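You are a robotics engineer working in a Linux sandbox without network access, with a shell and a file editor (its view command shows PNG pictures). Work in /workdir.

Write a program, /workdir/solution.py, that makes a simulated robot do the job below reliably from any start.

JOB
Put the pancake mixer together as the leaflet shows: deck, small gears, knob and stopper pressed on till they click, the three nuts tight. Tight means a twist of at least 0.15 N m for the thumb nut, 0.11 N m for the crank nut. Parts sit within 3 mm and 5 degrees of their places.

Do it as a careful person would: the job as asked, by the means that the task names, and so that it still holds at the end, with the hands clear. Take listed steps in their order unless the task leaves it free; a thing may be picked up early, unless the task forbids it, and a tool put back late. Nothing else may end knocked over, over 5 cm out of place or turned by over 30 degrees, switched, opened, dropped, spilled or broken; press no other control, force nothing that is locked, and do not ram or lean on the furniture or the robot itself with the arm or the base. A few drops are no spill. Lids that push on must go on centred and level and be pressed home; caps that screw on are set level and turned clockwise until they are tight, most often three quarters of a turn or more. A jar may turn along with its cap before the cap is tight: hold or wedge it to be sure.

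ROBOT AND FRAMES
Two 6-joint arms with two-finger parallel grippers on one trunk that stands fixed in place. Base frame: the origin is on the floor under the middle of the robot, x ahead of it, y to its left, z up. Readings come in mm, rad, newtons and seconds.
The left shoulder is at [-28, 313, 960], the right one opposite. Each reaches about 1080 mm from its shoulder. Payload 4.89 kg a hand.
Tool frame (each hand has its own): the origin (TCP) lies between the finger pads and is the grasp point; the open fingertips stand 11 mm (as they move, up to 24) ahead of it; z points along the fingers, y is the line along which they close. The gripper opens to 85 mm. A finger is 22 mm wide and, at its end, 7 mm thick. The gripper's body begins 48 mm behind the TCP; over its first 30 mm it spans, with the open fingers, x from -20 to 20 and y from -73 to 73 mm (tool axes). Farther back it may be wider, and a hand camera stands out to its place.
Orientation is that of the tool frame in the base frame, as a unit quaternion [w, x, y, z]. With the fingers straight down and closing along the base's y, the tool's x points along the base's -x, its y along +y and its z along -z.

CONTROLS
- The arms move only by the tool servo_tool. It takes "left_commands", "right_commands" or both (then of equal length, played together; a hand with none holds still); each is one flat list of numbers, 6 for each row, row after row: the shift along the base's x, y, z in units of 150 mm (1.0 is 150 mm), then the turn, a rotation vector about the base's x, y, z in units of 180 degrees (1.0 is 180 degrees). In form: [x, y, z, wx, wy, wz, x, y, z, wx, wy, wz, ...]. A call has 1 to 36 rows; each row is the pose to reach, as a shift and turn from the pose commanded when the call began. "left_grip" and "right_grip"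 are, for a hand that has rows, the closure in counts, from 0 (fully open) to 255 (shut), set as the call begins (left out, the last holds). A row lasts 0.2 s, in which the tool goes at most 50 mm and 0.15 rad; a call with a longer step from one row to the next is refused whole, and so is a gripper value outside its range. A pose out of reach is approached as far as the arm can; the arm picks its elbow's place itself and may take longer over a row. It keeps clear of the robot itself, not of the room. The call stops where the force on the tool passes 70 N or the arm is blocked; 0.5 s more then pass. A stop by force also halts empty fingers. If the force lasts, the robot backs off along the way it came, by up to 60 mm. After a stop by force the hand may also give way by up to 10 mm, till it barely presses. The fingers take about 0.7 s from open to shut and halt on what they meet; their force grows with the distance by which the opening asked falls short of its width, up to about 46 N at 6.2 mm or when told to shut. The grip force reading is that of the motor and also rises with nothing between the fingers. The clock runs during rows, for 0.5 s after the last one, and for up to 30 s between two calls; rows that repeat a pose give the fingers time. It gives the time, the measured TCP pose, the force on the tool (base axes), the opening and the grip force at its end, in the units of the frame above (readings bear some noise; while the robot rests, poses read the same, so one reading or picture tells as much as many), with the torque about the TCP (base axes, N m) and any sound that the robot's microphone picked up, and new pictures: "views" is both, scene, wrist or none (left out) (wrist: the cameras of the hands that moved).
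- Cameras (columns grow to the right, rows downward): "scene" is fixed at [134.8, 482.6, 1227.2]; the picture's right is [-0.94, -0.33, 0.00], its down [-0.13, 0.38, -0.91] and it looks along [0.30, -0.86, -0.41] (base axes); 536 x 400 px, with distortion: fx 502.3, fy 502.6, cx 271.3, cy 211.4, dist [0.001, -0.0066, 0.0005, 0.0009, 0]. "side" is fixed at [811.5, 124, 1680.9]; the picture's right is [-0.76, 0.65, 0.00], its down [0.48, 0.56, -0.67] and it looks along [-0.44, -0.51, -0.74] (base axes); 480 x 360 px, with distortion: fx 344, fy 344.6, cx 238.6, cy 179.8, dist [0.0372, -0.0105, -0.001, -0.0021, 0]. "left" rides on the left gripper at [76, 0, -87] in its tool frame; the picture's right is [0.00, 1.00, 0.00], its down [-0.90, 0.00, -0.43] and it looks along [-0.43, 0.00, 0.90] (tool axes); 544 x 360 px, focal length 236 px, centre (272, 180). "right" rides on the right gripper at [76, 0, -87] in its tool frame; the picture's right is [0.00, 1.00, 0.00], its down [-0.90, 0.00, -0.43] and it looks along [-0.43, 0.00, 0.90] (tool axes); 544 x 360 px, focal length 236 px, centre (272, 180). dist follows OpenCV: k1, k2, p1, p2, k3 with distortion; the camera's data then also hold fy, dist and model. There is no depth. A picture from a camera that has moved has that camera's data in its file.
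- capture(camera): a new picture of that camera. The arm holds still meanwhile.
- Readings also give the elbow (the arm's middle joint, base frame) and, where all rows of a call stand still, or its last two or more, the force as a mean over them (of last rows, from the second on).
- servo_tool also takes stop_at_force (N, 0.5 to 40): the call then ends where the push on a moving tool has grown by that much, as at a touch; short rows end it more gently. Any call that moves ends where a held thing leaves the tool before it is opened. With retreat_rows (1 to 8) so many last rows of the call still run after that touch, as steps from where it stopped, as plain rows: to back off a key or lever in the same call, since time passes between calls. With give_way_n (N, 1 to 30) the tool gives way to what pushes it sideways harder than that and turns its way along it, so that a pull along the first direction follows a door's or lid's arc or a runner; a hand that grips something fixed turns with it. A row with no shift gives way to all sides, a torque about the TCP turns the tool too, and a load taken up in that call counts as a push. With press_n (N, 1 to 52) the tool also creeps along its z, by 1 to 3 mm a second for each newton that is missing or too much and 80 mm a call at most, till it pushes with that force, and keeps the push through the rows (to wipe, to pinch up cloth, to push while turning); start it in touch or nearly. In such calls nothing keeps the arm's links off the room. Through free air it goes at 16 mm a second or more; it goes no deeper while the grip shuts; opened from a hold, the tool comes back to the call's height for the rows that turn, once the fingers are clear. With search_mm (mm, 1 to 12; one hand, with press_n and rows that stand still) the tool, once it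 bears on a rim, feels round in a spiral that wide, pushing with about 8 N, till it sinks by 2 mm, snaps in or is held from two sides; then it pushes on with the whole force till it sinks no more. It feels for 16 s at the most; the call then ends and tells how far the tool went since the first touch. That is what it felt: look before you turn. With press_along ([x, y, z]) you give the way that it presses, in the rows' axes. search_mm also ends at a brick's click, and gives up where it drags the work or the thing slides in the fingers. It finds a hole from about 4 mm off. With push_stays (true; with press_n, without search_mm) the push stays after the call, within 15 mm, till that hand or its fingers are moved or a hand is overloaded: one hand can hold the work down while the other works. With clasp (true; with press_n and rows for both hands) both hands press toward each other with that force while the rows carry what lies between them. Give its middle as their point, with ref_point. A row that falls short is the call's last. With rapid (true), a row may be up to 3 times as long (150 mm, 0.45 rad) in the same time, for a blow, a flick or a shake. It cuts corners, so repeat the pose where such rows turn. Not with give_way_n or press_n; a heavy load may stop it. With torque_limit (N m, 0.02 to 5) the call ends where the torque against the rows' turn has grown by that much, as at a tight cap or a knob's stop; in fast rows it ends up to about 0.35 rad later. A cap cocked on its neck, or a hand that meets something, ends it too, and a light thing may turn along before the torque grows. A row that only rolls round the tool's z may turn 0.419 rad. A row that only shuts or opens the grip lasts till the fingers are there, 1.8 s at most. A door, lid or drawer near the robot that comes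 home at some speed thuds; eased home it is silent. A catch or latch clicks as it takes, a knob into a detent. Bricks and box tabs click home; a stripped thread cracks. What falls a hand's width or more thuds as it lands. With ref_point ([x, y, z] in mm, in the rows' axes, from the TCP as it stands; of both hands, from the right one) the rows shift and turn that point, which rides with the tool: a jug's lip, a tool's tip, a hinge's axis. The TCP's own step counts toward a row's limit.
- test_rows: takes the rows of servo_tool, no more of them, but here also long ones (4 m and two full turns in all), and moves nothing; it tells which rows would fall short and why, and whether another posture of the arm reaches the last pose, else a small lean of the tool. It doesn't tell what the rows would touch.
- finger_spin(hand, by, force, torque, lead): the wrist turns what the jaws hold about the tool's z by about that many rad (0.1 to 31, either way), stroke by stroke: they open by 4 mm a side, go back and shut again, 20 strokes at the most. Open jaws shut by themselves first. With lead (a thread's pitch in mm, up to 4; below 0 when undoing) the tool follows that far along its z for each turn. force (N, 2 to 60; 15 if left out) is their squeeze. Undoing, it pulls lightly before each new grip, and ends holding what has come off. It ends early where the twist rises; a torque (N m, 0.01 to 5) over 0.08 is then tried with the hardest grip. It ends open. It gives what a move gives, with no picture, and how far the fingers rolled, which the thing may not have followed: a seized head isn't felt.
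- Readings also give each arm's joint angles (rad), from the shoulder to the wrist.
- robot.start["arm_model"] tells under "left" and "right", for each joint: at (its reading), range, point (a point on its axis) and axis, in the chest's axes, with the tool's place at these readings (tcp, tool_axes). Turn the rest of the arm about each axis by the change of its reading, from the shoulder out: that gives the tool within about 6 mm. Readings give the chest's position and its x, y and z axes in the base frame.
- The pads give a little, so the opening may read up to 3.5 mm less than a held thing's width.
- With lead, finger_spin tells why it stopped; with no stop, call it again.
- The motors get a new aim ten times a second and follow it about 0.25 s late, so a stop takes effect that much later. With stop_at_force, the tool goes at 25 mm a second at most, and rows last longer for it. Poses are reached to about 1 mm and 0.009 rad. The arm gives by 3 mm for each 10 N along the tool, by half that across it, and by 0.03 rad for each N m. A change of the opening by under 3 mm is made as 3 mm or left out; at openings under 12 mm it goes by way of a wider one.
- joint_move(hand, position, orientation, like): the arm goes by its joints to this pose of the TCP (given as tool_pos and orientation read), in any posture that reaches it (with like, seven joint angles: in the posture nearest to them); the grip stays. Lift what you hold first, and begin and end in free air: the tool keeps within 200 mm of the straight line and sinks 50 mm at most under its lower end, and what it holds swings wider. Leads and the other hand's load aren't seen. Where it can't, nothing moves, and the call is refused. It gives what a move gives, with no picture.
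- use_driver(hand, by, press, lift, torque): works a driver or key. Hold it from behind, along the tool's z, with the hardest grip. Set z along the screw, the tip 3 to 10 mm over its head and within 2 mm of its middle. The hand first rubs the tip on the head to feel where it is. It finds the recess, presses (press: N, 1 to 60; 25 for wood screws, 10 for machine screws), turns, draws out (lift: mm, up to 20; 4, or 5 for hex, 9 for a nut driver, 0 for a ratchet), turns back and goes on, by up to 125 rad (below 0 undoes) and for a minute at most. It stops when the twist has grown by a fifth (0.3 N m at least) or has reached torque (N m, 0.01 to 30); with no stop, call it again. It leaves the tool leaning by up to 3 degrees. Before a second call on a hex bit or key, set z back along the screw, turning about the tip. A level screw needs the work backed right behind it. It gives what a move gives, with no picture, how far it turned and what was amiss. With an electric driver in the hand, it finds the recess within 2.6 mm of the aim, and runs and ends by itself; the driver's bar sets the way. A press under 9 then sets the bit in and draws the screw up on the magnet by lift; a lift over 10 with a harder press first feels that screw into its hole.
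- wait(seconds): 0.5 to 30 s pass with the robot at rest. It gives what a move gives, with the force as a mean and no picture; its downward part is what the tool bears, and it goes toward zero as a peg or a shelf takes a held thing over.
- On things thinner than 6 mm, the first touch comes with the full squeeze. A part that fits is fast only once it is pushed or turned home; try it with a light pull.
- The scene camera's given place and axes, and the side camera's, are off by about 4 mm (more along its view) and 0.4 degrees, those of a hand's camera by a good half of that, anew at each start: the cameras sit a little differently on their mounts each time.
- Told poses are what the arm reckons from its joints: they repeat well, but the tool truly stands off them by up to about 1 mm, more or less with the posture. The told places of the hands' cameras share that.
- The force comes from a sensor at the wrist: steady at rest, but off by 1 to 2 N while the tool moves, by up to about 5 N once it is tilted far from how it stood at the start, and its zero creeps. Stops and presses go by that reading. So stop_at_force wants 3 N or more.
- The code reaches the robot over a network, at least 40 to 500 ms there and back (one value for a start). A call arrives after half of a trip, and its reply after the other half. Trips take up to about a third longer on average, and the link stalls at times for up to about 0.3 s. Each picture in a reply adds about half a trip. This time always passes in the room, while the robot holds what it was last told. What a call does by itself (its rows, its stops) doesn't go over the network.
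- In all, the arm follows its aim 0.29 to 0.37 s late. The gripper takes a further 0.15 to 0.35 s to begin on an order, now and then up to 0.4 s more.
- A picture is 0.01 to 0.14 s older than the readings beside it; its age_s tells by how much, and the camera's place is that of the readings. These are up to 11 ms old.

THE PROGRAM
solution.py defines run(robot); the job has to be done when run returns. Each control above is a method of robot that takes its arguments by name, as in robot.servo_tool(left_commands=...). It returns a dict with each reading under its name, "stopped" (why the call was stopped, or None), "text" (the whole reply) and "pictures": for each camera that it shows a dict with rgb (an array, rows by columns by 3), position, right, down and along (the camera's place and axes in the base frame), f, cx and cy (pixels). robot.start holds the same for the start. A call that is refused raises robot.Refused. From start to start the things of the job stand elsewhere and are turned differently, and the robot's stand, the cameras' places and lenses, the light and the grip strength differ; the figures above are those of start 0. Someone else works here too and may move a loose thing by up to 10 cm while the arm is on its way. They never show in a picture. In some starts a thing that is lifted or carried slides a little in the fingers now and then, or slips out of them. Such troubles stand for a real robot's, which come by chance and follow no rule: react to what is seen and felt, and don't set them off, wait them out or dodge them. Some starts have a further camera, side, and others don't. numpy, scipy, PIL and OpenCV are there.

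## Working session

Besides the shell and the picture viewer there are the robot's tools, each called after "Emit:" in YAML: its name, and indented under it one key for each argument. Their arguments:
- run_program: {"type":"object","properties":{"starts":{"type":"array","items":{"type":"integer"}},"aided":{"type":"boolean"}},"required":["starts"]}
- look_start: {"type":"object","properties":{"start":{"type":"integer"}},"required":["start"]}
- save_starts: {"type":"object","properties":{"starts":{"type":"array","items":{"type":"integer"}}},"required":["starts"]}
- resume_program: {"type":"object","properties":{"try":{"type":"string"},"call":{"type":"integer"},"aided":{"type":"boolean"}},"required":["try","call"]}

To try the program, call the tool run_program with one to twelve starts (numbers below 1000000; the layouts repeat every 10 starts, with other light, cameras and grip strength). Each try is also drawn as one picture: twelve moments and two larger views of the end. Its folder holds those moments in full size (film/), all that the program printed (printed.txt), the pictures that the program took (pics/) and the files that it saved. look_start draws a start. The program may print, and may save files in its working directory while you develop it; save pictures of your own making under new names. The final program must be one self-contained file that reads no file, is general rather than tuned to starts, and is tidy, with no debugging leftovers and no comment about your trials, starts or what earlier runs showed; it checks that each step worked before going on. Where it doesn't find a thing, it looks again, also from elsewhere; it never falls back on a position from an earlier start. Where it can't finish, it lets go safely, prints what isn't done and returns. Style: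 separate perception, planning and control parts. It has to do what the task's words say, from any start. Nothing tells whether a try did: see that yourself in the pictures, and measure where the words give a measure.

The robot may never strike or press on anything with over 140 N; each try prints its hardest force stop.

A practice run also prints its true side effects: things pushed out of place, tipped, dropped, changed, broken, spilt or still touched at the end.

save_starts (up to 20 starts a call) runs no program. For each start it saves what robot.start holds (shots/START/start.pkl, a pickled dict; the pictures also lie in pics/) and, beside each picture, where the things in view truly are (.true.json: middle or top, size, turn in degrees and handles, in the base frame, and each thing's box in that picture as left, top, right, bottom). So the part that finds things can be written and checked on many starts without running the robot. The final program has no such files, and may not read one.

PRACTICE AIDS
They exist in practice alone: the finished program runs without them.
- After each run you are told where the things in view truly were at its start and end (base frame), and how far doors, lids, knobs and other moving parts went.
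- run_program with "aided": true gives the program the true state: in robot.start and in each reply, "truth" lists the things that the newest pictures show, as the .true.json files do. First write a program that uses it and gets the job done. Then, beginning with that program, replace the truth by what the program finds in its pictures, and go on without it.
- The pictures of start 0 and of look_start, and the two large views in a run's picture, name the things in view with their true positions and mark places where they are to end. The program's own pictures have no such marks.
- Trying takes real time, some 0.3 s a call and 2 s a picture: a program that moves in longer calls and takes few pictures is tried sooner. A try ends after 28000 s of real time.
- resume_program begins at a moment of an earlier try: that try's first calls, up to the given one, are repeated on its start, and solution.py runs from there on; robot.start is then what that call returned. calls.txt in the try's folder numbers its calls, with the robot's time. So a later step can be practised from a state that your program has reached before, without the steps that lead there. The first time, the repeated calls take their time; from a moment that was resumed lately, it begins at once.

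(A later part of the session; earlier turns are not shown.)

View /workdir/tmp/a.png

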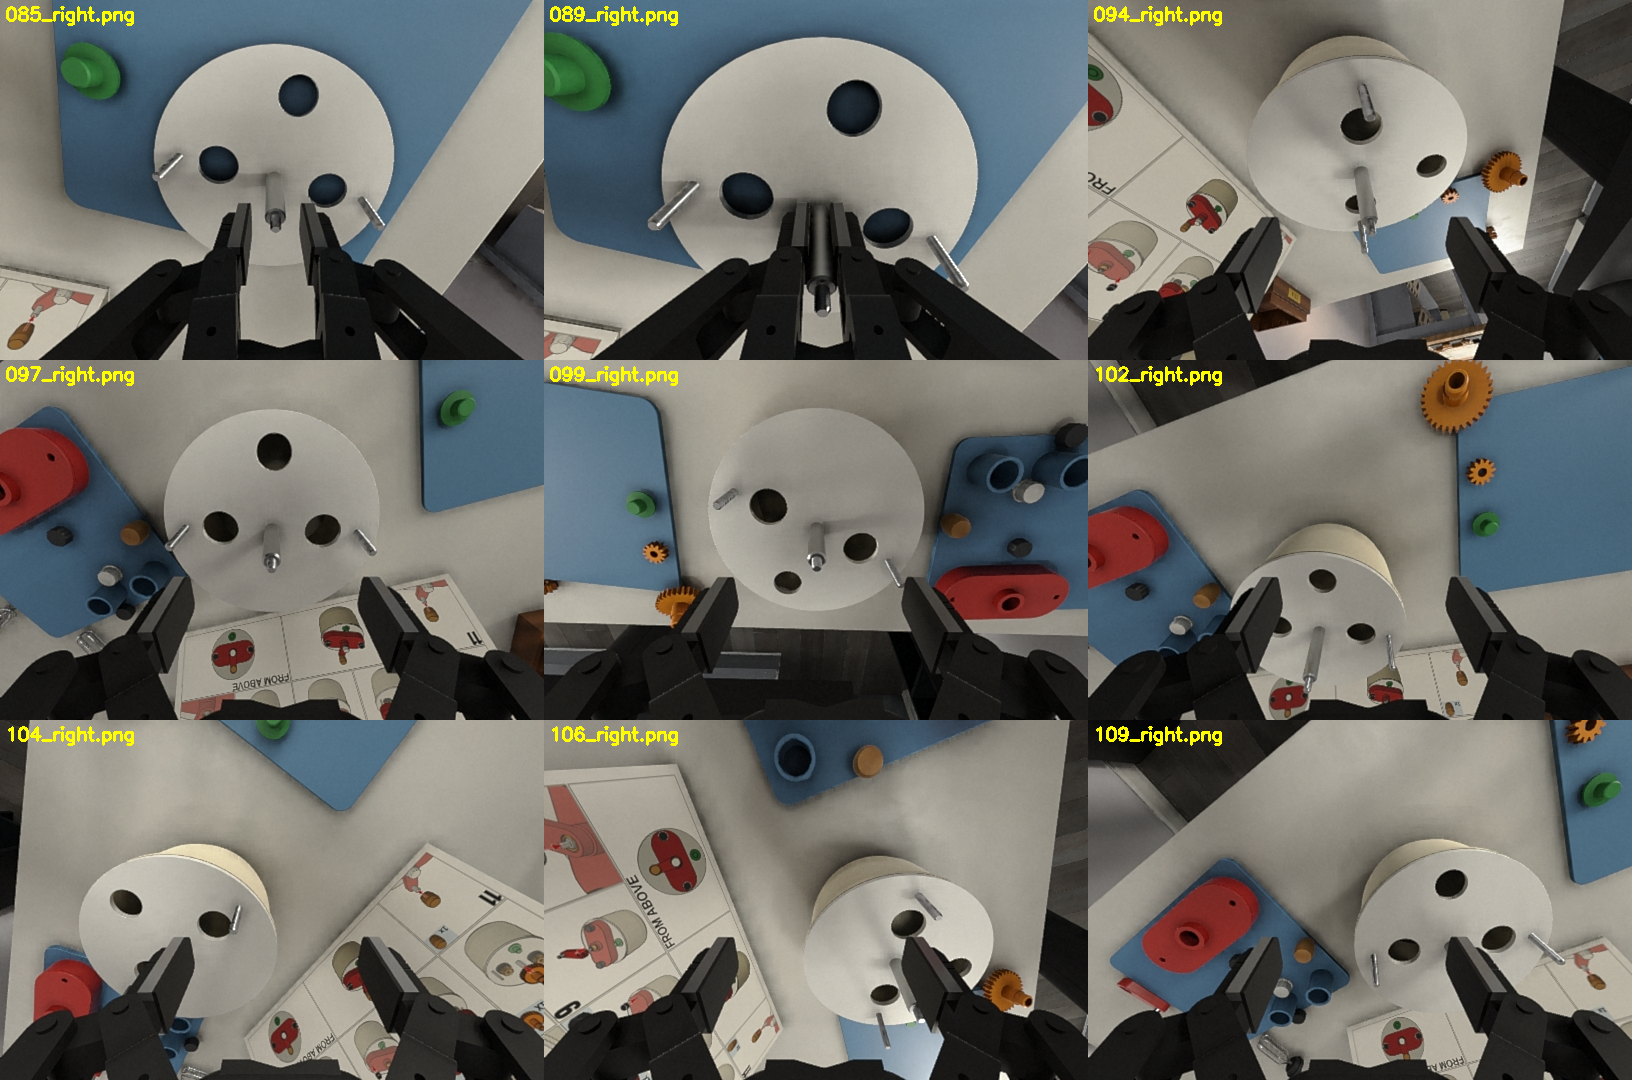

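```bash
cd /workdir && cat src/15_parts.py src/42_scene.py
```

```text
# ======================================================================================
# The things of the job
# ======================================================================================

TABLE = 740.0
BOARD_TOP = TABLE + 8.7


@dataclass(frozen=True)
class Band:
    """A place where the pads can close on a part. `across` is the bearing of the closing line, if it matters."""
    height: float
    width: float
    at: tuple = (0, 0)
    across: float = None


@dataclass(frozen=True, eq=False)
class Kind:
    """A sort of thing. `leans` are the tilts (degrees) from which a search for its pose begins.

    It is fitted with the pads on its first band and the fingertips at the height `tips`.
    """
    name: str
    shape: Shape
    colour: str
    count: int = 1
    leans: tuple = tuple(range(0, 181, 18))
    bands: tuple = ()
    tips: float = 0.0


BOARD = Kind("board", Shape([rod(0, 9, 14, spread=(121, 111))], period=np.pi, spacing=12), "blue")
CUP = Kind("cup", Shape([rod(0, 36, 18.2)], [rod(3, 36, 14)], spacing=2.5), "blue")
CUP_PLACES = ((-100, 90, 9), (-25, 90, 9))
BOWL = Kind("bowl", Shape([Lathe(((0, 72), (101, 85), (101.01, 87), (105, 87)))], [Lathe(((4, 70), (105, 81)))],
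                          spacing=6), "cream")
DECK = Kind("deck",
            Shape([stack((0, 8, 80), (8, 12, 87)), stack((12, 62, 6), (62, 73, 3), coloured=False),
                   rod(12, 48, 3, at=(70, 0), coloured=False), rod(12, 48, 3, at=(-70, 0), coloured=False)],
                  [rod(8, 12, 14.6, at=(42, 0)), rod(8, 12, 14.6, at=(-42, 0)), rod(8, 12, 12.6, at=(0, -60))],
                  period=2 * np.pi, spacing=4),
            "pale", leans=(0,), bands=(Band(30, 12),), tips=15)
STOPPER = Kind("stopper", Shape([stack((0, 7.4, 12.2), (7.4, 10, 16), (10, 23, 8))]),
               "green", bands=(Band(17, 16), Band(8.5, 32)), tips=11.5)
BEATER = Kind("beater",
              Shape([stack((78, 87, 14), (87, 94.5, 17.9), (94.5, 106, 5)),
                     Lathe(((0, 8), (6, 12), (60, 12), (72, 3), (78, 3)), coloured=False, airy=True)], spacing=2.5),
              "dark", 2, leans=(0, 84), bands=(Band(101, 10), Band(90.5, 35.6), Band(48, 25)), tips=96.5)
SMALL_GEAR = Kind("small gear", Shape([rod(0, 12.3, 14, teeth=12)], [rod(0, 12.3, 5)], period=rad(30), spacing=1.5),
                  "orange", 2, leans=tuple(range(0, 91, 18)), bands=(Band(6.5, 23), Band(9.5, 23)), tips=2)
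LARGE_GEAR = Kind("large gear",
                  Shape([rod(0, 8, 11), rod(8, 19.8, 32, teeth=30), stack((19.8, 37.3, 11), (37.3, 50, 9))],
                        [rod(0, 50, 6.2)], period=rad(12)),
                  "orange", bands=(Band(30, 22), Band(13, 59)), tips=22)
COVER = Kind("cover",
             Shape([rod(0, 24.7, 38, spread=(46, 0)), rod(24.7, 36.4, 17)],
                   [rod(0, 22, 35, spread=(46, 0)), rod(22, 36.4, 11.4), rod(22, 24.7, 3.5, at=(70, 0)),
                    rod(22, 24.7, 3.5, at=(-70, 0))], period=np.pi, spacing=4),
             "red", leans=(0, 12, 180), bands=(Band(31, 34), Band(14, 76, across=np.pi / 2)), tips=25.5)
THUMB_NUT = Kind("thumb nut",
                 Shape([rod(0, 4, 8), Lathe(((4, 11.9), (13.7, 11.9), (16, 11.1)))], [rod(0, 10, 3)], spacing=1.5),
                 "dark", 2, bands=(Band(10, 24),), tips=4.5)
CRANK = Kind("crank arm",
             Shape([rod(0, 12, 15, to=(55, 0), taper=-4.5), rod(12, 28, 4.9, at=(55, 0), coloured=False)],
                   [rod(0, 12, 9.3)], period=2 * np.pi, spacing=2.5),
             "red", leans=(0, 22, 85, 160),
             bands=(Band(6, 30, across=np.pi / 2), Band(6, 26, (25, 0), np.pi / 2), Band(21, 10, (55, 0))), tips=1.5)
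CRANK_NUT = Kind("crank nut",
                 Shape([Lathe(((0, 13.4), (3, 13.4), (4.5, 12.2), (13.7, 12.1), (16, 11.2)))], [rod(0, 10, 3)],
                       spacing=1.5),
                 "pale", bands=(Band(10, 24),), tips=4.5)
KNOB = Kind("knob",
            Shape([Lathe(((0, 9.9), (8, 12.3), (20, 13.5), (25, 12.8), (29.7, 11.1)))], [rod(0, 16, 5)], spacing=1.5),
            "tan", bands=(Band(19, 26.5),), tips=10)
LARGEST_FIRST = (DECK, COVER, LARGE_GEAR, CRANK, BEATER, KNOB, STOPPER, SMALL_GEAR, THUMB_NUT, CRANK_NUT)


@dataclass(eq=False)
class Thing:
    kind: Kind
    pose: np.ndarray
    fitted: bool = False

    @property
    def shape(self):
        return self.kind.shape

    @property
    def place(self):
        return apply(self.pose, self.shape.core)

    def distance(self, points):
        return self.shape.distance(apply(inverse(self.pose), points))

    def hides(self, points, eye):
        back = inverse(self.pose)
        return self.shape.hides(apply(back, points), apply(back, eye), depth=0.0)


class Scene:
    """All that is known to stand on or near the table."""
    ARM_RADIUS = 58.0
    CLUTTER_BEHIND, CLUTTER_HEIGHT = 85.0, 190.0

    def __init__(self):
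        self.things, self.leaflet, self.wall, self.row = [], None, None, None
        self.idle_arm, self.unexplored, self.failed_grasps = np.zeros((0, 3)), 100.0, []

    def of(self, kind, fitted=None):
        return [thing for thing in self.things if thing.kind is kind and fitted in (None, thing.fitted)]

    def but(self, *things):
        return [thing for thing in self.things if thing not in things]

    def leaflet_distance(self, points):
        if self.leaflet is None:
            return np.full(points.shape[:-1], np.inf)
        x, y, z = np.moveaxis(apply(inverse(self.leaflet), points), -1, 0)
        front = z * np.sin(LEAFLET_LEAN) - y * np.cos(LEAFLET_LEAN)
        return np.max([front, np.abs(x) - LEAFLET_HALF, z - LEAFLET_HEIGHT], 0) - 4

    def wall_distance(self, points):
        if self.wall is None:
            return np.full(points.shape[:-1], np.inf)
        return (self.wall[:3, 3] - points) @ self.wall[:3, 0] - 12

    def room_distance(self, points):
        """The distance from the table with its unexplored layer, the leaflet, the wall and the idle arm."""
        found = np.min([points[..., 2] - TABLE - self.unexplored, self.leaflet_distance(points),
                        self.wall_distance(points)], 0)
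        if len(self.idle_arm) and points[..., 1].max() > self.idle_arm[:, 1].min() - 200:
            found = np.minimum(found, np.linalg.norm(points[..., None, :] - self.idle_arm, axis=-1).min(-1) - 100)
        return found

    def clutter_distance(self, points):
        """The distance from the strip beside the leaflet, where things stand that are not part of the job."""
        if self.leaflet is None:
            return np.full(points.shape[:-1], np.inf)
        depth = (points - self.leaflet[:3, 3]) @ self.row[:3, 1]
        return np.maximum(self.CLUTTER_BEHIND - depth, points[..., 2] - TABLE - self.CLUTTER_HEIGHT)

    def gaps(self, points, skip=(), enough=30.0):
        """How far the points are from each thing that comes nearer than enough."""
        for thing in self.but(*skip):
            local = apply(inverse(thing.pose), points)
            near = np.all(np.abs(local - thing.shape.middle) < thing.shape.half_size + enough, axis=1)
            if near.any():
                yield thing, thing.shape.distance(local[near]).min()

    def clearance(self, points, skip=(), enough=30.0):
        """The least distance of the points from everything but the things to skip."""
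        return min([self.room_distance(points).min(), enough] + [gap for _, gap in self.gaps(points, skip, enough)])

    def may_hold_parts(self, points):
        """Which places lie near the boards, in front of the leaflet and off the wall."""
        x, y, _ = np.moveaxis(apply(inverse(self.leaflet), points), -1, 0)
        near = np.min([board.distance(points) for board in self.of(BOARD)], axis=0) < 260
        clear = (self.clutter_distance(points) > 5) & (self.wall_distance(points) > 25)
        return near & clear & ((np.abs(x) > LEAFLET_HALF) | (y < 10))

    def assembly(self):
        return [thing for thing in self.things if thing.fitted]

    def move_assembly(self, base, placed):
        """Moves all that is fitted together, so that its base comes to the pose."""
        pivot = base.pose[:3, 3]
        twist = np.r_[placed[:3, 3] - pivot, turn_between(base.pose, placed)]
        for thing in self.assembly():
            thing.pose = twisted(thing.pose, pivot, twist)


class Planner:
    """Chooses poses and routes for the right hand that are within reach and clear of the scene."""

    def __init__(self, kinematics, scene):
        self.kinematics, self.scene = kinematics, scene

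    def body_room(self, tool, opening, skip=()):
        """The room that the arm and the hand's body have, beyond a margin."""
        reachable, links = self.kinematics.solve(tool)
        if not reachable:
            return -np.inf
        scene, hand = self.scene, apply(tool, gripper_points(round(opening))[1])
        arm = min(scene.clearance(links, skip, 110), scene.clutter_distance(links).min()) - scene.ARM_RADIUS
        return min(arm - 8, scene.clearance(hand, skip, 40) - 4, scene.clutter_distance(hand).min())

    def room(self, tool, openings, load=None):
        """The room that arm, fingers and load have, at any of the openings and even if the load slides."""
        points = [gripper_points(round(opening))[0] for opening in openings]
        if load:
            points += [apply(shifted(load.held, slide * EZ), load.kind.shape.skin) for slide in (0, load.slack)]
        return min(self.body_room(tool, max(openings)), self.scene.clearance(apply(tool, np.vstack(points))))

    def raised(self, tool, height):
        """The pose lifted to a height, and drawn in towards the robot if need be to stay within reach."""
        inward = unit(np.r_[(self.kinematics.base - tool[:3, 3])[:2], 0])
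        for pull in (0, 20, -20, 45, -45, 80, 120, 180):
            above = shifted(tool, max(height - tool[2, 3], 0) * EZ + pull * inward)
            if self.kinematics.solve(above)[0]:
                break
        return above

    def route(self, start, goal, openings, load=None):
        """The legs of a way from start to goal, each a list of poses one servo row apart.

        It is the lowest way with ample room, or else a high one that is hardly tighter than its ends.
        """
        def room_along(begin, leg):
            between = [shifted(b, (a[:3, 3] - b[:3, 3]) / 2) for a, b in zip([begin] + leg, leg)]
            return min(self.room(tool, openings, load) for tool in leg + between)

        at_start, at_goal = (min(self.room(tool, openings, load), 12) - 3 for tool in (start, goal))
        straight = self.kinematics.path(start, goal)
        if room_along(start, straight) > 18:
            return [straight]
        heights = np.arange(max(start[2, 3], goal[2, 3]), TABLE + 460, 25)
        tightest = max(min(at_start, at_goal), -3)
        for height, aloft in [(height, 18) for height in heights] + [(height, tightest) for height in heights[:-7:-1]]:
            stops = [start, self.raised(start, height), self.raised(goal, height), goal]
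            legs = [self.kinematics.path(a, b) for a, b in zip(stops, stops[1:])]
            if all(room_along(stops[i], legs[i]) >= need for i, need in ((1, aloft), (2, at_goal), (0, at_start))):
                return [leg for a, leg in zip(stops, legs) if not np.allclose(a, leg[-1], atol=1e-3)]
        raise Trouble("there is no clear way for the arm")

    def viewpoints(self, mount, now, target, distance, count, spread=12.0, leans=(0.0, 0.35, 0.7), skip=()):
        """Tool poses from which the camera sees the target from different sides, in a handy order."""
        kinematics = self.kinematics
        outward = np.arctan2(*(target - kinematics.base)[1::-1])
        probes = target + spread * np.vstack([EZ * 0, EX, -EX, EY, -EY])
        screens = [thing for thing in self.scene.but(*skip) if thing.kind is not BOARD and thing.distance(target) < 200]
        options = []
        for lean, side, roll, more in itertools.product(leans, (0, 1.6, -1.6), np.arange(-2.7, 2.8, 0.45),
                                                        (0, 45, 100)):
            if lean or not side:
                direction, position = np.sin(lean) * heading(outward + side) - np.cos(lean) * EZ, target
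                for _ in range(3):
                    tool = kinematics.tool(position, direction, roll)
                    position = target - tool[:3, :3] @ apply(mount, (0, -0.06 * distance, distance + more))
                cost = 0.004 * more + 0.25 * lean + 0.02 * abs(roll)
                options.append((cost, kinematics.tool(position, direction, roll)))
        costs, tools = (np.array(column) for column in zip(*options))
        eyes = (tools @ mount)[:, :3, 3]
        rays = unit(eyes - target)
        costs += np.where(kinematics.solve(tools)[0], 2 * np.maximum(angle(rays, EZ) - 0.75, 0), np.inf)
        chosen, apart, checked = [], np.full(len(tools), 0.8), set()
        while len(chosen) < count and np.isfinite(costs).any():
            best = np.argmin(costs - apart)
            if best in checked:
                chosen.append(tools[best])
                costs[best], apart = np.inf, np.minimum(apart, angle(rays, rays[best]))
            elif self.room(tools[best], [OPEN]) < 20:
                costs[best] = np.inf
            else:
                costs[best] += np.any([thing.hides(probes, eyes[best]) for thing in screens] or [[0]], 0).mean()
                checked.add(best)
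        chosen.sort(key=kinematics.roll)
        to_roll = [abs(kinematics.roll(now) - kinematics.roll(tool)) for tool in chosen]
        return chosen[::-1] if chosen and to_roll[0] > to_roll[-1] else chosen
```

```bash
cd /workdir && cat src/44_grasp.py; cat src/60_arm.py; cat dev/ed.py; cat build.sh
```

```text
# ======================================================================================
# Planning: grasps
# ======================================================================================

APPROACH, LIFT = 45.0, 42.0


@dataclass
class Load:
    """A part between the pads. `held` is its pose in the tool frame, `tracing` how it looked when it was taken."""
    kind: Kind
    band: Band
    held: np.ndarray
    cost: float = 0.0
    tracing: Tracing = None

    def at(self, tool):
        return Thing(self.kind, tool @ self.held)

    @property
    def pinched(self):
        return np.array([*self.band.at, self.band.height])

    @property
    def slack(self):
        """How far it can slide along the fingers before it leaves them."""
        return min(fingertip(self.band.width) - apply(self.held, self.kind.shape.skin)[:, 2].min(), 38)

    def centre_on(self, held):
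        """Takes over a pose in the tool frame, squared up as the closing pads square it up."""
        axis = held[:3, 2]
        rotation = swing(axis, axis * (1, 0, 1)) @ held[:3, :3]
        if self.band.across is not None:
            line = rotation @ heading(self.band.across)
            rotation = swing(line, EY * np.sign(line[1])) @ rotation
        self.held = pose(apply(held, self.pinched) * (1, 0, 1) - rotation @ self.pinched, rotation)


def grasp(kind, band, bearing, pitch, offset, depth):
    """The pads close along the bearing and reach past the band by depth; the tool is pitched off the part's axis."""
    closing = heading(bearing)
    direction = turn(closing * pitch) @ -EZ
    sideways = np.cross(closing, direction)
    origin = np.array([*band.at, band.height]) - offset * sideways - (fingertip(band.width) - depth) * direction
    cost = 0.5 * abs(np.sin(pitch / 2)) + 0.03 * abs(offset) + 0.12 * max(0, 7 - depth) + 0.25 * kind.bands.index(band)
    return Load(kind, band, inverse(pose(origin, np.column_stack([sideways, closing, direction]))), cost)


def bearings_of(band):
    return rad(np.arange(0, 360, 15)) if band.across is None else (band.across, band.across + np.pi)


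@functools.lru_cache(maxsize=None)
def fitting_grasps(kind):
    """The grasps along the part's axis, with which it is fitted."""
    band = kind.bands[0]
    return [grasp(kind, band, bearing, 0.0, 0.0, band.height - kind.tips) for bearing in bearings_of(band)]


def pin_grasps():
    """The grasps from above on the crank's pin."""
    return [grasp(CRANK, CRANK.bands[2], bearing, 0.0, 0.0, 5.0) for bearing in (np.pi / 2, -np.pi / 2)]


@functools.lru_cache(maxsize=None)
def all_grasps(kind):
    """The grasps, pitched ones too, in which the hand touches the part with its pads alone."""
    def leaves_room(load):
        points = np.vstack(gripper_points(round(load.band.width + 7)))
        return kind.shape.distance(apply(inverse(load.held), points)).min() > 0.8

    found = []
    for band, pitch, offset, depth in itertools.product(kind.bands, rad(np.arange(-165, 181, 15)), (0, -4, 4, -7, 7),
                                                        (3, 4.5, 7, 10, 14)):
        if leaves_room(grasp(kind, band, bearings_of(band)[0], pitch, offset, depth)):
            loads = [grasp(kind, band, bearing, pitch, offset, depth) for bearing in bearings_of(band)]
            found += [load for load in loads if kind.shape.period < 1 or leaves_room(load)]
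    return found


@dataclass
class Transfer:
    """How a part is to be held, how far the fingers open for it, and the pose that it is brought to."""
    load: Load
    opening: float
    goal: np.ndarray


class GraspPlanner:
    """Finds a way to hold a part that suits both where it lies and where it is to go.

    `is_barred` tells whether the robot is in its own way at a pose.
    """
    STEEPEST = rad(62)

    def __init__(self, planner, is_barred):
        self.planner, self.scene, self.kinematics = planner, planner.scene, planner.kinematics
        self.is_barred = is_barred

    def crowding(self, tool, width, opening, skip):
        """A cost for closing or opening the fingers here and for drawing them back; infinite if they would touch."""
        back = tool @ pose((0, 0, -APPROACH))
        if min(self.planner.body_room(place, opening, skip) for place in (tool, back)) < 0:
            return np.inf
        shut, opened = (gripper_points(round(gap))[0] for gap in (width, opening))
        points = apply(tool, np.vstack([shut] + [opened - z * EZ for z in (0, 20, APPROACH)]))
        shares = [gap / (2.5 if thing.kind is BOARD else 8) for thing, gap in self.scene.gaps(points, skip, 8)]
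        shares += [(points[:, 2].min() - TABLE) / 2.5, self.scene.leaflet_distance(points).min() / 12]
        shares = np.minimum(shares, 1)
        return np.inf if shares.min() < 0.1 else 2 * np.sum((1 - shares) ** 2)

    def setback_costs(self, tools):
        """A cost for each pose that is like one in which the fingers have failed to take hold."""
        costs = np.zeros(len(tools))
        for failed in self.scene.failed_grasps:
            alike = np.abs(np.sum(tools[:, :3, :3] * failed[:3, :3], axis=1)).min(1) > np.cos(rad(20))
            costs += alike & (np.linalg.norm(tools[:, :3, 3] - failed[:3, 3], axis=1) < 12)
        return costs

    def posture_costs(self, tools, tips):
        """A cost for each pose; infinite if it is out of reach or the corners of the fingertips are in the table."""
        steepness = angle(tools[..., :3, 2], -EZ)
        corners = tips @ np.swapaxes(tools[..., :3, :3], -1, -2) + tools[..., None, :3, 3]
        above = np.min([corners[..., 2] - TABLE] + [board.distance(corners) for board in self.scene.of(BOARD)],
                       axis=(0, -1))
        reachable = self.kinematics.solve(tools)[0] & self.kinematics.solve(level(LIFT * EZ) @ tools)[0]
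        rolls = np.abs(self.kinematics.roll(tools))
        fine = reachable & (steepness < self.STEEPEST) & (above > 0.3) & (rolls < self.kinematics.roll_limit - 0.08)
        return np.where(fine, 0.4 * steepness ** 2 + 0.02 * rolls ** 2, np.inf)

    def transfer(self, thing, loads, goals, start=None):
        """The best of the grasps with the best of the goals, or None. Without goals the part stays where it is."""
        start = thing.pose if start is None else start
        tipped = thing.shape.period < 1 and tilt_of(start) > rad(1)
        squared = level((0, 0, 0), np.arctan2(start[2, 1], start[2, 0]) if tipped else 0.0)
        grips = squared @ np.array([inverse(load.held) for load in loads])
        tips = np.array([tip_corners(load.band.width) for load in loads])
        costs = self.posture_costs(start @ grips, tips) + self.setback_costs(start @ grips)
        costs += [load.cost for load in loads]
        usable = np.flatnonzero(np.isfinite(costs))
        if not len(usable):
            return None
        at_goals = np.column_stack([self.posture_costs(goal @ grips[usable], tips[usable]) for goal in goals]
                                   or [0 * usable])
        known, barred = {}, {}

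        def is_barred(tool):
            key = tuple(np.round(np.r_[tool[:3, 3] / 10, tool[:3, 2] * 15]))
            if key not in barred:
                barred[key] = self.is_barred(tool)
            return barred[key]

        def crowding(tool, width, opening):
            key = (tuple(np.round(tool[:3].ravel(), 2)), width, opening)
            if key not in known:
                known[key] = self.crowding(tool, width, opening, [thing])
            return known[key]

        best, least = None, np.inf
        for row in np.argsort(costs[usable] + at_goals.min(1)):
            index, width = usable[row], loads[usable[row]].band.width
            if costs[index] + at_goals[row].min() >= least or best and len(known) > 1500:
                break
            for opening, extra in ((min(width + 14, OPEN), 0.0), (width + 8, 0.5)):
                if costs[index] + at_goals[row].min() + extra >= least:
                    break
                cost = costs[index] + extra + crowding(start @ grips[index], width, opening)
                for column in np.argsort(at_goals[row]):
                    total = cost + at_goals[row, column]
                    if total < least and goals:
                        total += crowding(goals[column] @ grips[index], width, width + 8)
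                    ends = [start] + goals[column:column + 1]
                    if total < least and not any(is_barred(end @ grips[index]) for end in ends):
                        load = replace(loads[index], held=inverse(grips[index]))
                        best, least = Transfer(load, opening, goals[column] if goals else start), total
        return best

    def pushing_pose(self, thing):
        """Where the shut fingertips bear on the top of a part; the deck is pushed on its post."""
        place = apply(thing.pose, (0, 0, thing.shape.height + fingertip(0)))
        tools = [self.kinematics.tool(place, -EZ, roll) for roll in np.arange(-2.4, 2.5, 0.3)]
        costs = [self.crowding(tool, 0, 0, [thing]) + self.posture_costs(tool, tip_corners(0)) for tool in tools]
        return tools[np.argmin(costs)]

    def resting_places(self, thing, rotations):
        """Poses in these orientations, just above the freest spot that the boards have within easy reach."""
        shape, spots = thing.shape, []
        others = [other for other in self.scene.but(thing) if other.kind is not BOARD]
        size = np.linalg.norm(((shape.skin - shape.middle) @ rotations[0].T)[:, :2], axis=1).max()
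        span = np.linspace(-1, 1, 13)
        for board in self.scene.of(BOARD):
            points = apply(board.pose, grid(*(span * (half - min(size + 15, 70)) for half in (135, 125)), [9]))
            free = np.min([other.distance(points + up * EZ) for other in others for up in (5, 90)], axis=0)
            reach = np.linalg.norm((points - self.kinematics.base)[:, :2], axis=1)
            merit = (np.minimum(free - size, 70) - 0.05 * np.linalg.norm(points - thing.place, axis=1)
                     - 0.3 * np.maximum(np.abs(reach - 600) - 150, 0))
            spots.append((merit.max(), *points[merit.argmax(), :2]))
        spot = np.r_[max(spots)[1:], BOARD_TOP + 3]
        goals = [pose(spot - np.r_[(rotation @ shape.middle)[:2], (shape.skin @ rotation[2]).min()], rotation)
                 for rotation in rotations]
        return [goal for goal in goals if min(other.distance(apply(goal, shape.skin)).min() for other in others) > 3]

    def standing_places(self, thing):
        return self.resting_places(thing, [turn(EZ * yaw) for yaw in rad(np.arange(0, 360, 15))])

    def lying_places(self, thing):
        """New poses in which the part lies with its top roughly towards the robot, where the hand can come at it."""
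        axis = thing.pose[:3, 2]
        flat = axis if abs(axis[2]) < 0.3 else unit(axis * (1, 1, 0) + 0.01 * EX)
        lying = swing(axis, flat) @ thing.pose[:3, :3]
        homeward = yaw_of(self.scene.row) - np.pi / 2 - np.arctan2(flat[1], flat[0])
        goals = self.resting_places(thing, [turn(EZ * (homeward + yaw)) @ lying for yaw in rad(np.arange(-75, 76, 25))])
        return [goal for goal in goals if angle(goal[:3, 2], axis) > rad(20)
                or np.linalg.norm(apply(goal, thing.shape.core) - thing.place) > 50]


# ======================================================================================
# Control: the arm
# ======================================================================================

COMPLIANCE = np.array([0.15, 0.15, 0.3])


def pose_in(reading, side):
    w, x, y, z = reading[side + "_orientation"]
    return pose(reading[side + "_tool_pos"], Rotation.from_quat([x, y, z, w]).as_matrix())


def rows_from(origin, tools):
    return [float(value) for tool in tools
            for value in np.r_[(tool[:3, 3] - origin[:3, 3]) / 150, turn_between(origin, tool) / np.pi]]


def counts_for(opening):
    return int(np.interp(opening, (0, 8.4, 18.4, 24.8, 32.4, 45.2, 54.8, 72.4, 85),
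                         (255, 230, 200, 180, 160, 120, 90, 40, 0)))


class Arm:
    """Moves the right hand, and keeps its newest readings and what the microphone has heard."""

    def __init__(self, robot):
        self.robot, self.reading, self.sounds = robot, robot.start, []
        self.kinematics, self.camera = Kinematics(robot.start), HandCamera()

    @property
    def tool(self):
        return pose_in(self.reading, "right")

    @property
    def opening(self):
        return self.reading["right_opening"]

    @property
    def force(self):
        return np.array(self.reading["right_force"])

    @property
    def twist(self):
        return self.reading["right_torque"][2]

    def clicked(self):
        return any(word in sound for sound in self.sounds for word in ("snap", "click"))

    def servo(self, rows, grip=None, **options):
        """One call of the servo; returns why it stopped early, if it did."""
        if grip is not None:
            options["right_grip"] = counts_for(grip)
        try:
            self.reading = self.robot.servo_tool(right_commands=rows, **options)
        except self.robot.Refused as refusal:
            raise Trouble(f"the robot refused a move: {refusal}") from refusal
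        self.sounds += [line for line in self.reading["text"].splitlines() if "heard" in line]
        return self.reading["stopped"]

    def meets_itself(self, tool):
        """Whether the robot's body or its other arm is in the way of a pose or of the approach to it."""
        kinematics = self.kinematics
        if np.hypot(*kinematics.solve(tool)[1][:, :2].T).min() > 300:
            return False
        goal = kinematics.tool(tool[:3, 3], tool[:3, 2], kinematics.roll(self.tool))
        tools = kinematics.path(self.tool, goal @ pose((0, 0, -APPROACH)))[::-3][::-1] + [goal]
        try:
            return "would meet" in self.robot.test_rows(right_commands=rows_from(self.tool, tools))["text"]
        except self.robot.Refused:
            return False

    def stay(self, rows=1, **options):
        return self.servo([0.0] * 6 * rows, **options)

    def grip(self, opening):
        self.stay(grip=opening)

    def follow(self, legs, **options):
        """Plays the legs of a route, with a short rest at each corner; returns why it stopped early, if it did."""
        tools = [tool for leg in legs for tool in leg + leg[-1:] * 2][:-1]
        while tools:
            origin = self.tool
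            turns = np.cumsum([np.linalg.norm(turn_between(a, b)) for a, b in zip([origin] + tools, tools)])
            count = min(36, int(np.sum(turns < 2.9)))
            stopped = self.servo(rows_from(origin, tools[:count]), **options)
            if stopped:
                return stopped
            if np.linalg.norm(self.tool[:3, 3] - tools[count - 1][:3, 3]) > 6:
                return "the hand fell short of its aim"
            tools = tools[count:]
        return None

    def move(self, goal, **options):
        return self.follow([self.kinematics.path(self.tool, goal)], **options)

    def feel(self, goal, force, pace=2.5):
        """Goes slowly to the goal, by `pace` in each row; returns whether it met something on the way."""
        origin = self.tool
        count = int(np.clip(np.linalg.norm((goal - origin)[:3, 3]) / pace + 1, 1, 35))
        rows = np.outer(np.minimum(np.arange(1, count + 2) / count, 1), rows_from(origin, [goal]))
        return bool(self.servo(rows.ravel().tolist(), stop_at_force=force))

    def ease(self, free=0.0):
        """Gives way till the force is back at what it reads when the hand is free."""
        self.servo([*(COMPLIANCE * (self.force - free) / 150), 0.0, 0.0, 0.0])

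    def roll(self, by, shift=np.zeros(3), pace=0.4, **options):
        """Turns the hand clockwise as seen from above."""
        count = int(abs(by) / pace) + 1
        rows = np.outer(np.arange(1, count + 1) / count, np.r_[shift / 150, -by / np.pi * EZ])
        return self.servo(rows.ravel().tolist(), **options)

    def look(self):
        self.stay(views="wrist")
        return self.camera.view(self.reading["pictures"]["right"], self.tool, self.opening)

    def park_left(self):
        """Takes the left hand out of the way; returns points along that arm."""
        origin = pose_in(self.reading, "left")
        above = shifted(origin, max(TABLE + 380 - origin[2, 3], 0) * EZ)
        aside = pose((380, 560, TABLE + 440), origin[:3, :3])
        tools = [shifted(a, share * (b - a)[:3, 3]) for a, b, count in ((origin, above, 5), (above, aside, 26))
                 for share in np.arange(1, count + 1) / count]
        self.reading = self.robot.servo_tool(left_commands=rows_from(origin, tools))
        hand = pose_in(self.reading, "left")
        joints = [hand[:3, 3], apply(hand, (0, 0, -280)), np.array(self.reading["left_elbow"])]
        return np.vstack([np.linspace(a, b, 5) for a, b in zip(joints, joints[1:])])
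def sub(f,a,b,n=1):
    f='/workdir/'+(f if '/' in f else 'src/'+f+'.py');s=open(f).read(); assert a in s,(f,a); open(f,'w').write(s.replace(a,b) if n==0 else s.replace(a,b,n))
def between(f,a,b,new):
    """replaces from a up to (not including) b; b None = end of file"""
    f='/workdir/'+(f if '/' in f else 'src/'+f+'.py');s=open(f).read(); i=s.index(a); j=len(s) if b is None else s.index(b,i+len(a)); open(f,'w').write(s[:i]+new+s[j:])
#!/bin/sh
cd /workdir; python3 - $1 <<'PY'
import ast,glob,sys
s='\n\n\n'.join(open(f).read().strip('\n') for f in sorted(glob.glob('src/*.py'))+sys.argv[1:])+'\n'
ast.parse(s);open('solution.py','w').write(s);print(s.count('\n'),'lines')
PY
```

```bash
cd /workdir && grep -n "def find_rim" -A14 src/26_room.py; grep -n "def circles" -A22 src/*.py | head -40; grep -n "def edge_quality" -A28 src/20_fit.py; grep -n "def refine" -A40 src/20_fit.py | head -70
```

```text
43:def find_rim(views, around):
44-    """The middle of the mixer's round top."""
45-    sheet = top_view(3, around, (260, 260))
46-    return sheet.peak(sheet.circles(views, 87, 107, 3))[0]
47-
48-
49-def find_cups(views, boards):
50-    """The two cups that one of the boards carries."""
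51-    pairs = [[refine(Thing(CUP, board.pose @ level((0, 0, 0), yaw) @ level(place)), views, (), (3, 2), UPRIGHT)
52-              for place in CUP_PLACES] for board in boards for yaw in (0, np.pi)]
53-    return max(pairs, key=lambda pair: sum(edge_quality(cup, views) for cup in pair))
54-
55-
56-def find_leaflet(views, row):
57-    """The frame at the middle of the leaflet's lower edge, with y to its back; found by its red drawings."""
src/24_colour.py:89:    def circles(self, views, radius, height, slack):
src/24_colour.py-90-        """How much of a circle's outline the views show around each cell."""
src/24_colour.py-91-        reach = int((radius + 3 * slack) / self.step)
src/24_colour.py-92-        y, x = np.mgrid[-reach:reach + 1, -reach:reach + 1] * self.step
src/24_colour.py-93-        ring = np.exp(-0.5 * ((np.hypot(x, y) - radius) / slack) ** 2 + 2j * np.arctan2(y, x))
src/24_colour.py-94-        total, seen = 0j, 1.0
src/24_colour.py-95-        for view in views:
src/24_colour.py-96-            shown = cv2.erode(self.warp(view, view.free, height), np.ones((5, 5)))
src/24_colour.py-97-            flat = self.warp(view, cv2.GaussianBlur(np.log(view.image[..., 0] + view.floor), (0, 0), 0.8), height)
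src/24_colour.py-98-            slope = cv2.Sobel(flat, cv2.CV_32F, 1, 0) + 1j * cv2.Sobel(flat, cv2.CV_32F, 0, 1)
src/24_colour.py-99-            total, seen = total + shown * slope ** 2 / (np.abs(slope) ** 2 + 0.02), seen + shown
src/24_colour.py-100-        ring /= np.abs(ring).sum()
src/24_colour.py-101-        return sum(cv2.filter2D(np.float32(part(total / seen)), -1, np.float32(part(ring)))
src/24_colour.py-102-                   for part in (np.real, np.imag))
src/24_colour.py-103-
src/24_colour.py-104-
src/24_colour.py-105-def top_view(step, around=(650, -300), reach=(650, 900)):
src/24_colour.py-106-    xs, ys = ((middle - half, middle + half) for middle, half in zip(around, reach))
src/24_colour.py-107-    return Sheet(level((0, 0, TABLE)), xs, ys, step)
129:def refine(thing, views, others=(), reaches=(5, 3, 2), prior=LOOSE, pivot=None):
130-    """The thing, moved till its edges lie on those of the views. The prior holds it to where it was."""
131-    anchor = placed = thing.pose
132-    pivot = thing.shape.core if pivot is None else pivot
133-    for reach in reaches:
134-        edges = [(view, *visible_edges(Thing(thing.kind, placed), view, others)) for view in views]
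135-        edges = [entry for entry in edges if len(entry[1]) > 5]
136-        for _ in range(3 if edges else 0):
137-            middle = apply(placed, pivot)
138-            world, offsets, weights, gain = (np.concatenate(column) for column in
139-                                             zip(*(edge_terms(placed, *entry, reach) for entry in edges)))
140-            rows = np.c_[gain, np.cross(world - middle, gain)]
141-            drift = np.r_[middle - apply(anchor, pivot), turn_between(anchor, placed)]
142-            system = rows.T @ (rows * weights[:, None]) + prior + 0.05 * LOOSE
143-            if not thing.shape.period:
144-                system[3:, 3:] += 1e6 * np.outer(placed[:3, 2], placed[:3, 2])
145-            placed = twisted(placed, middle, np.linalg.solve(system, rows.T @ (weights * offsets) - prior @ drift))
146-    return Thing(thing.kind, placed)
147-
148-
149-class Compound:
150-    """Things that move as one, as a shape in the frame of the first. Those of the `telling` kinds give its edges."""
151-
152-    def __init__(self, things, telling):
153-        self.core, self.period = things[0].shape.core, things[0].shape.period
154-        self.parts = [Thing(thing.kind, inverse(things[0].pose) @ thing.pose) for thing in things]
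155-        self.telling = telling
156-
157-    def edges(self, eye):
158-        lines = []
159-        for part in (part for part in self.parts if part.kind in self.telling):
160-            points, tangents = part.shape.edges(apply(inverse(part.pose), eye))
161-            points, seen = apply(part.pose, points), np.ones(len(points), bool)
162-            for other in (other for other in self.parts if other is not part):
163-                seen[seen] = ~other.hides(points[seen], eye)
164-            lines.append((points[seen], tangents[seen] @ part.pose[:3, :3].T))
165-        return [np.vstack(column) for column in zip(*lines)]
166-
167-
168-class Tracing:
169-    """The edges of a thing just where one view shows them, as a shape by which it is found again in a like view."""
```

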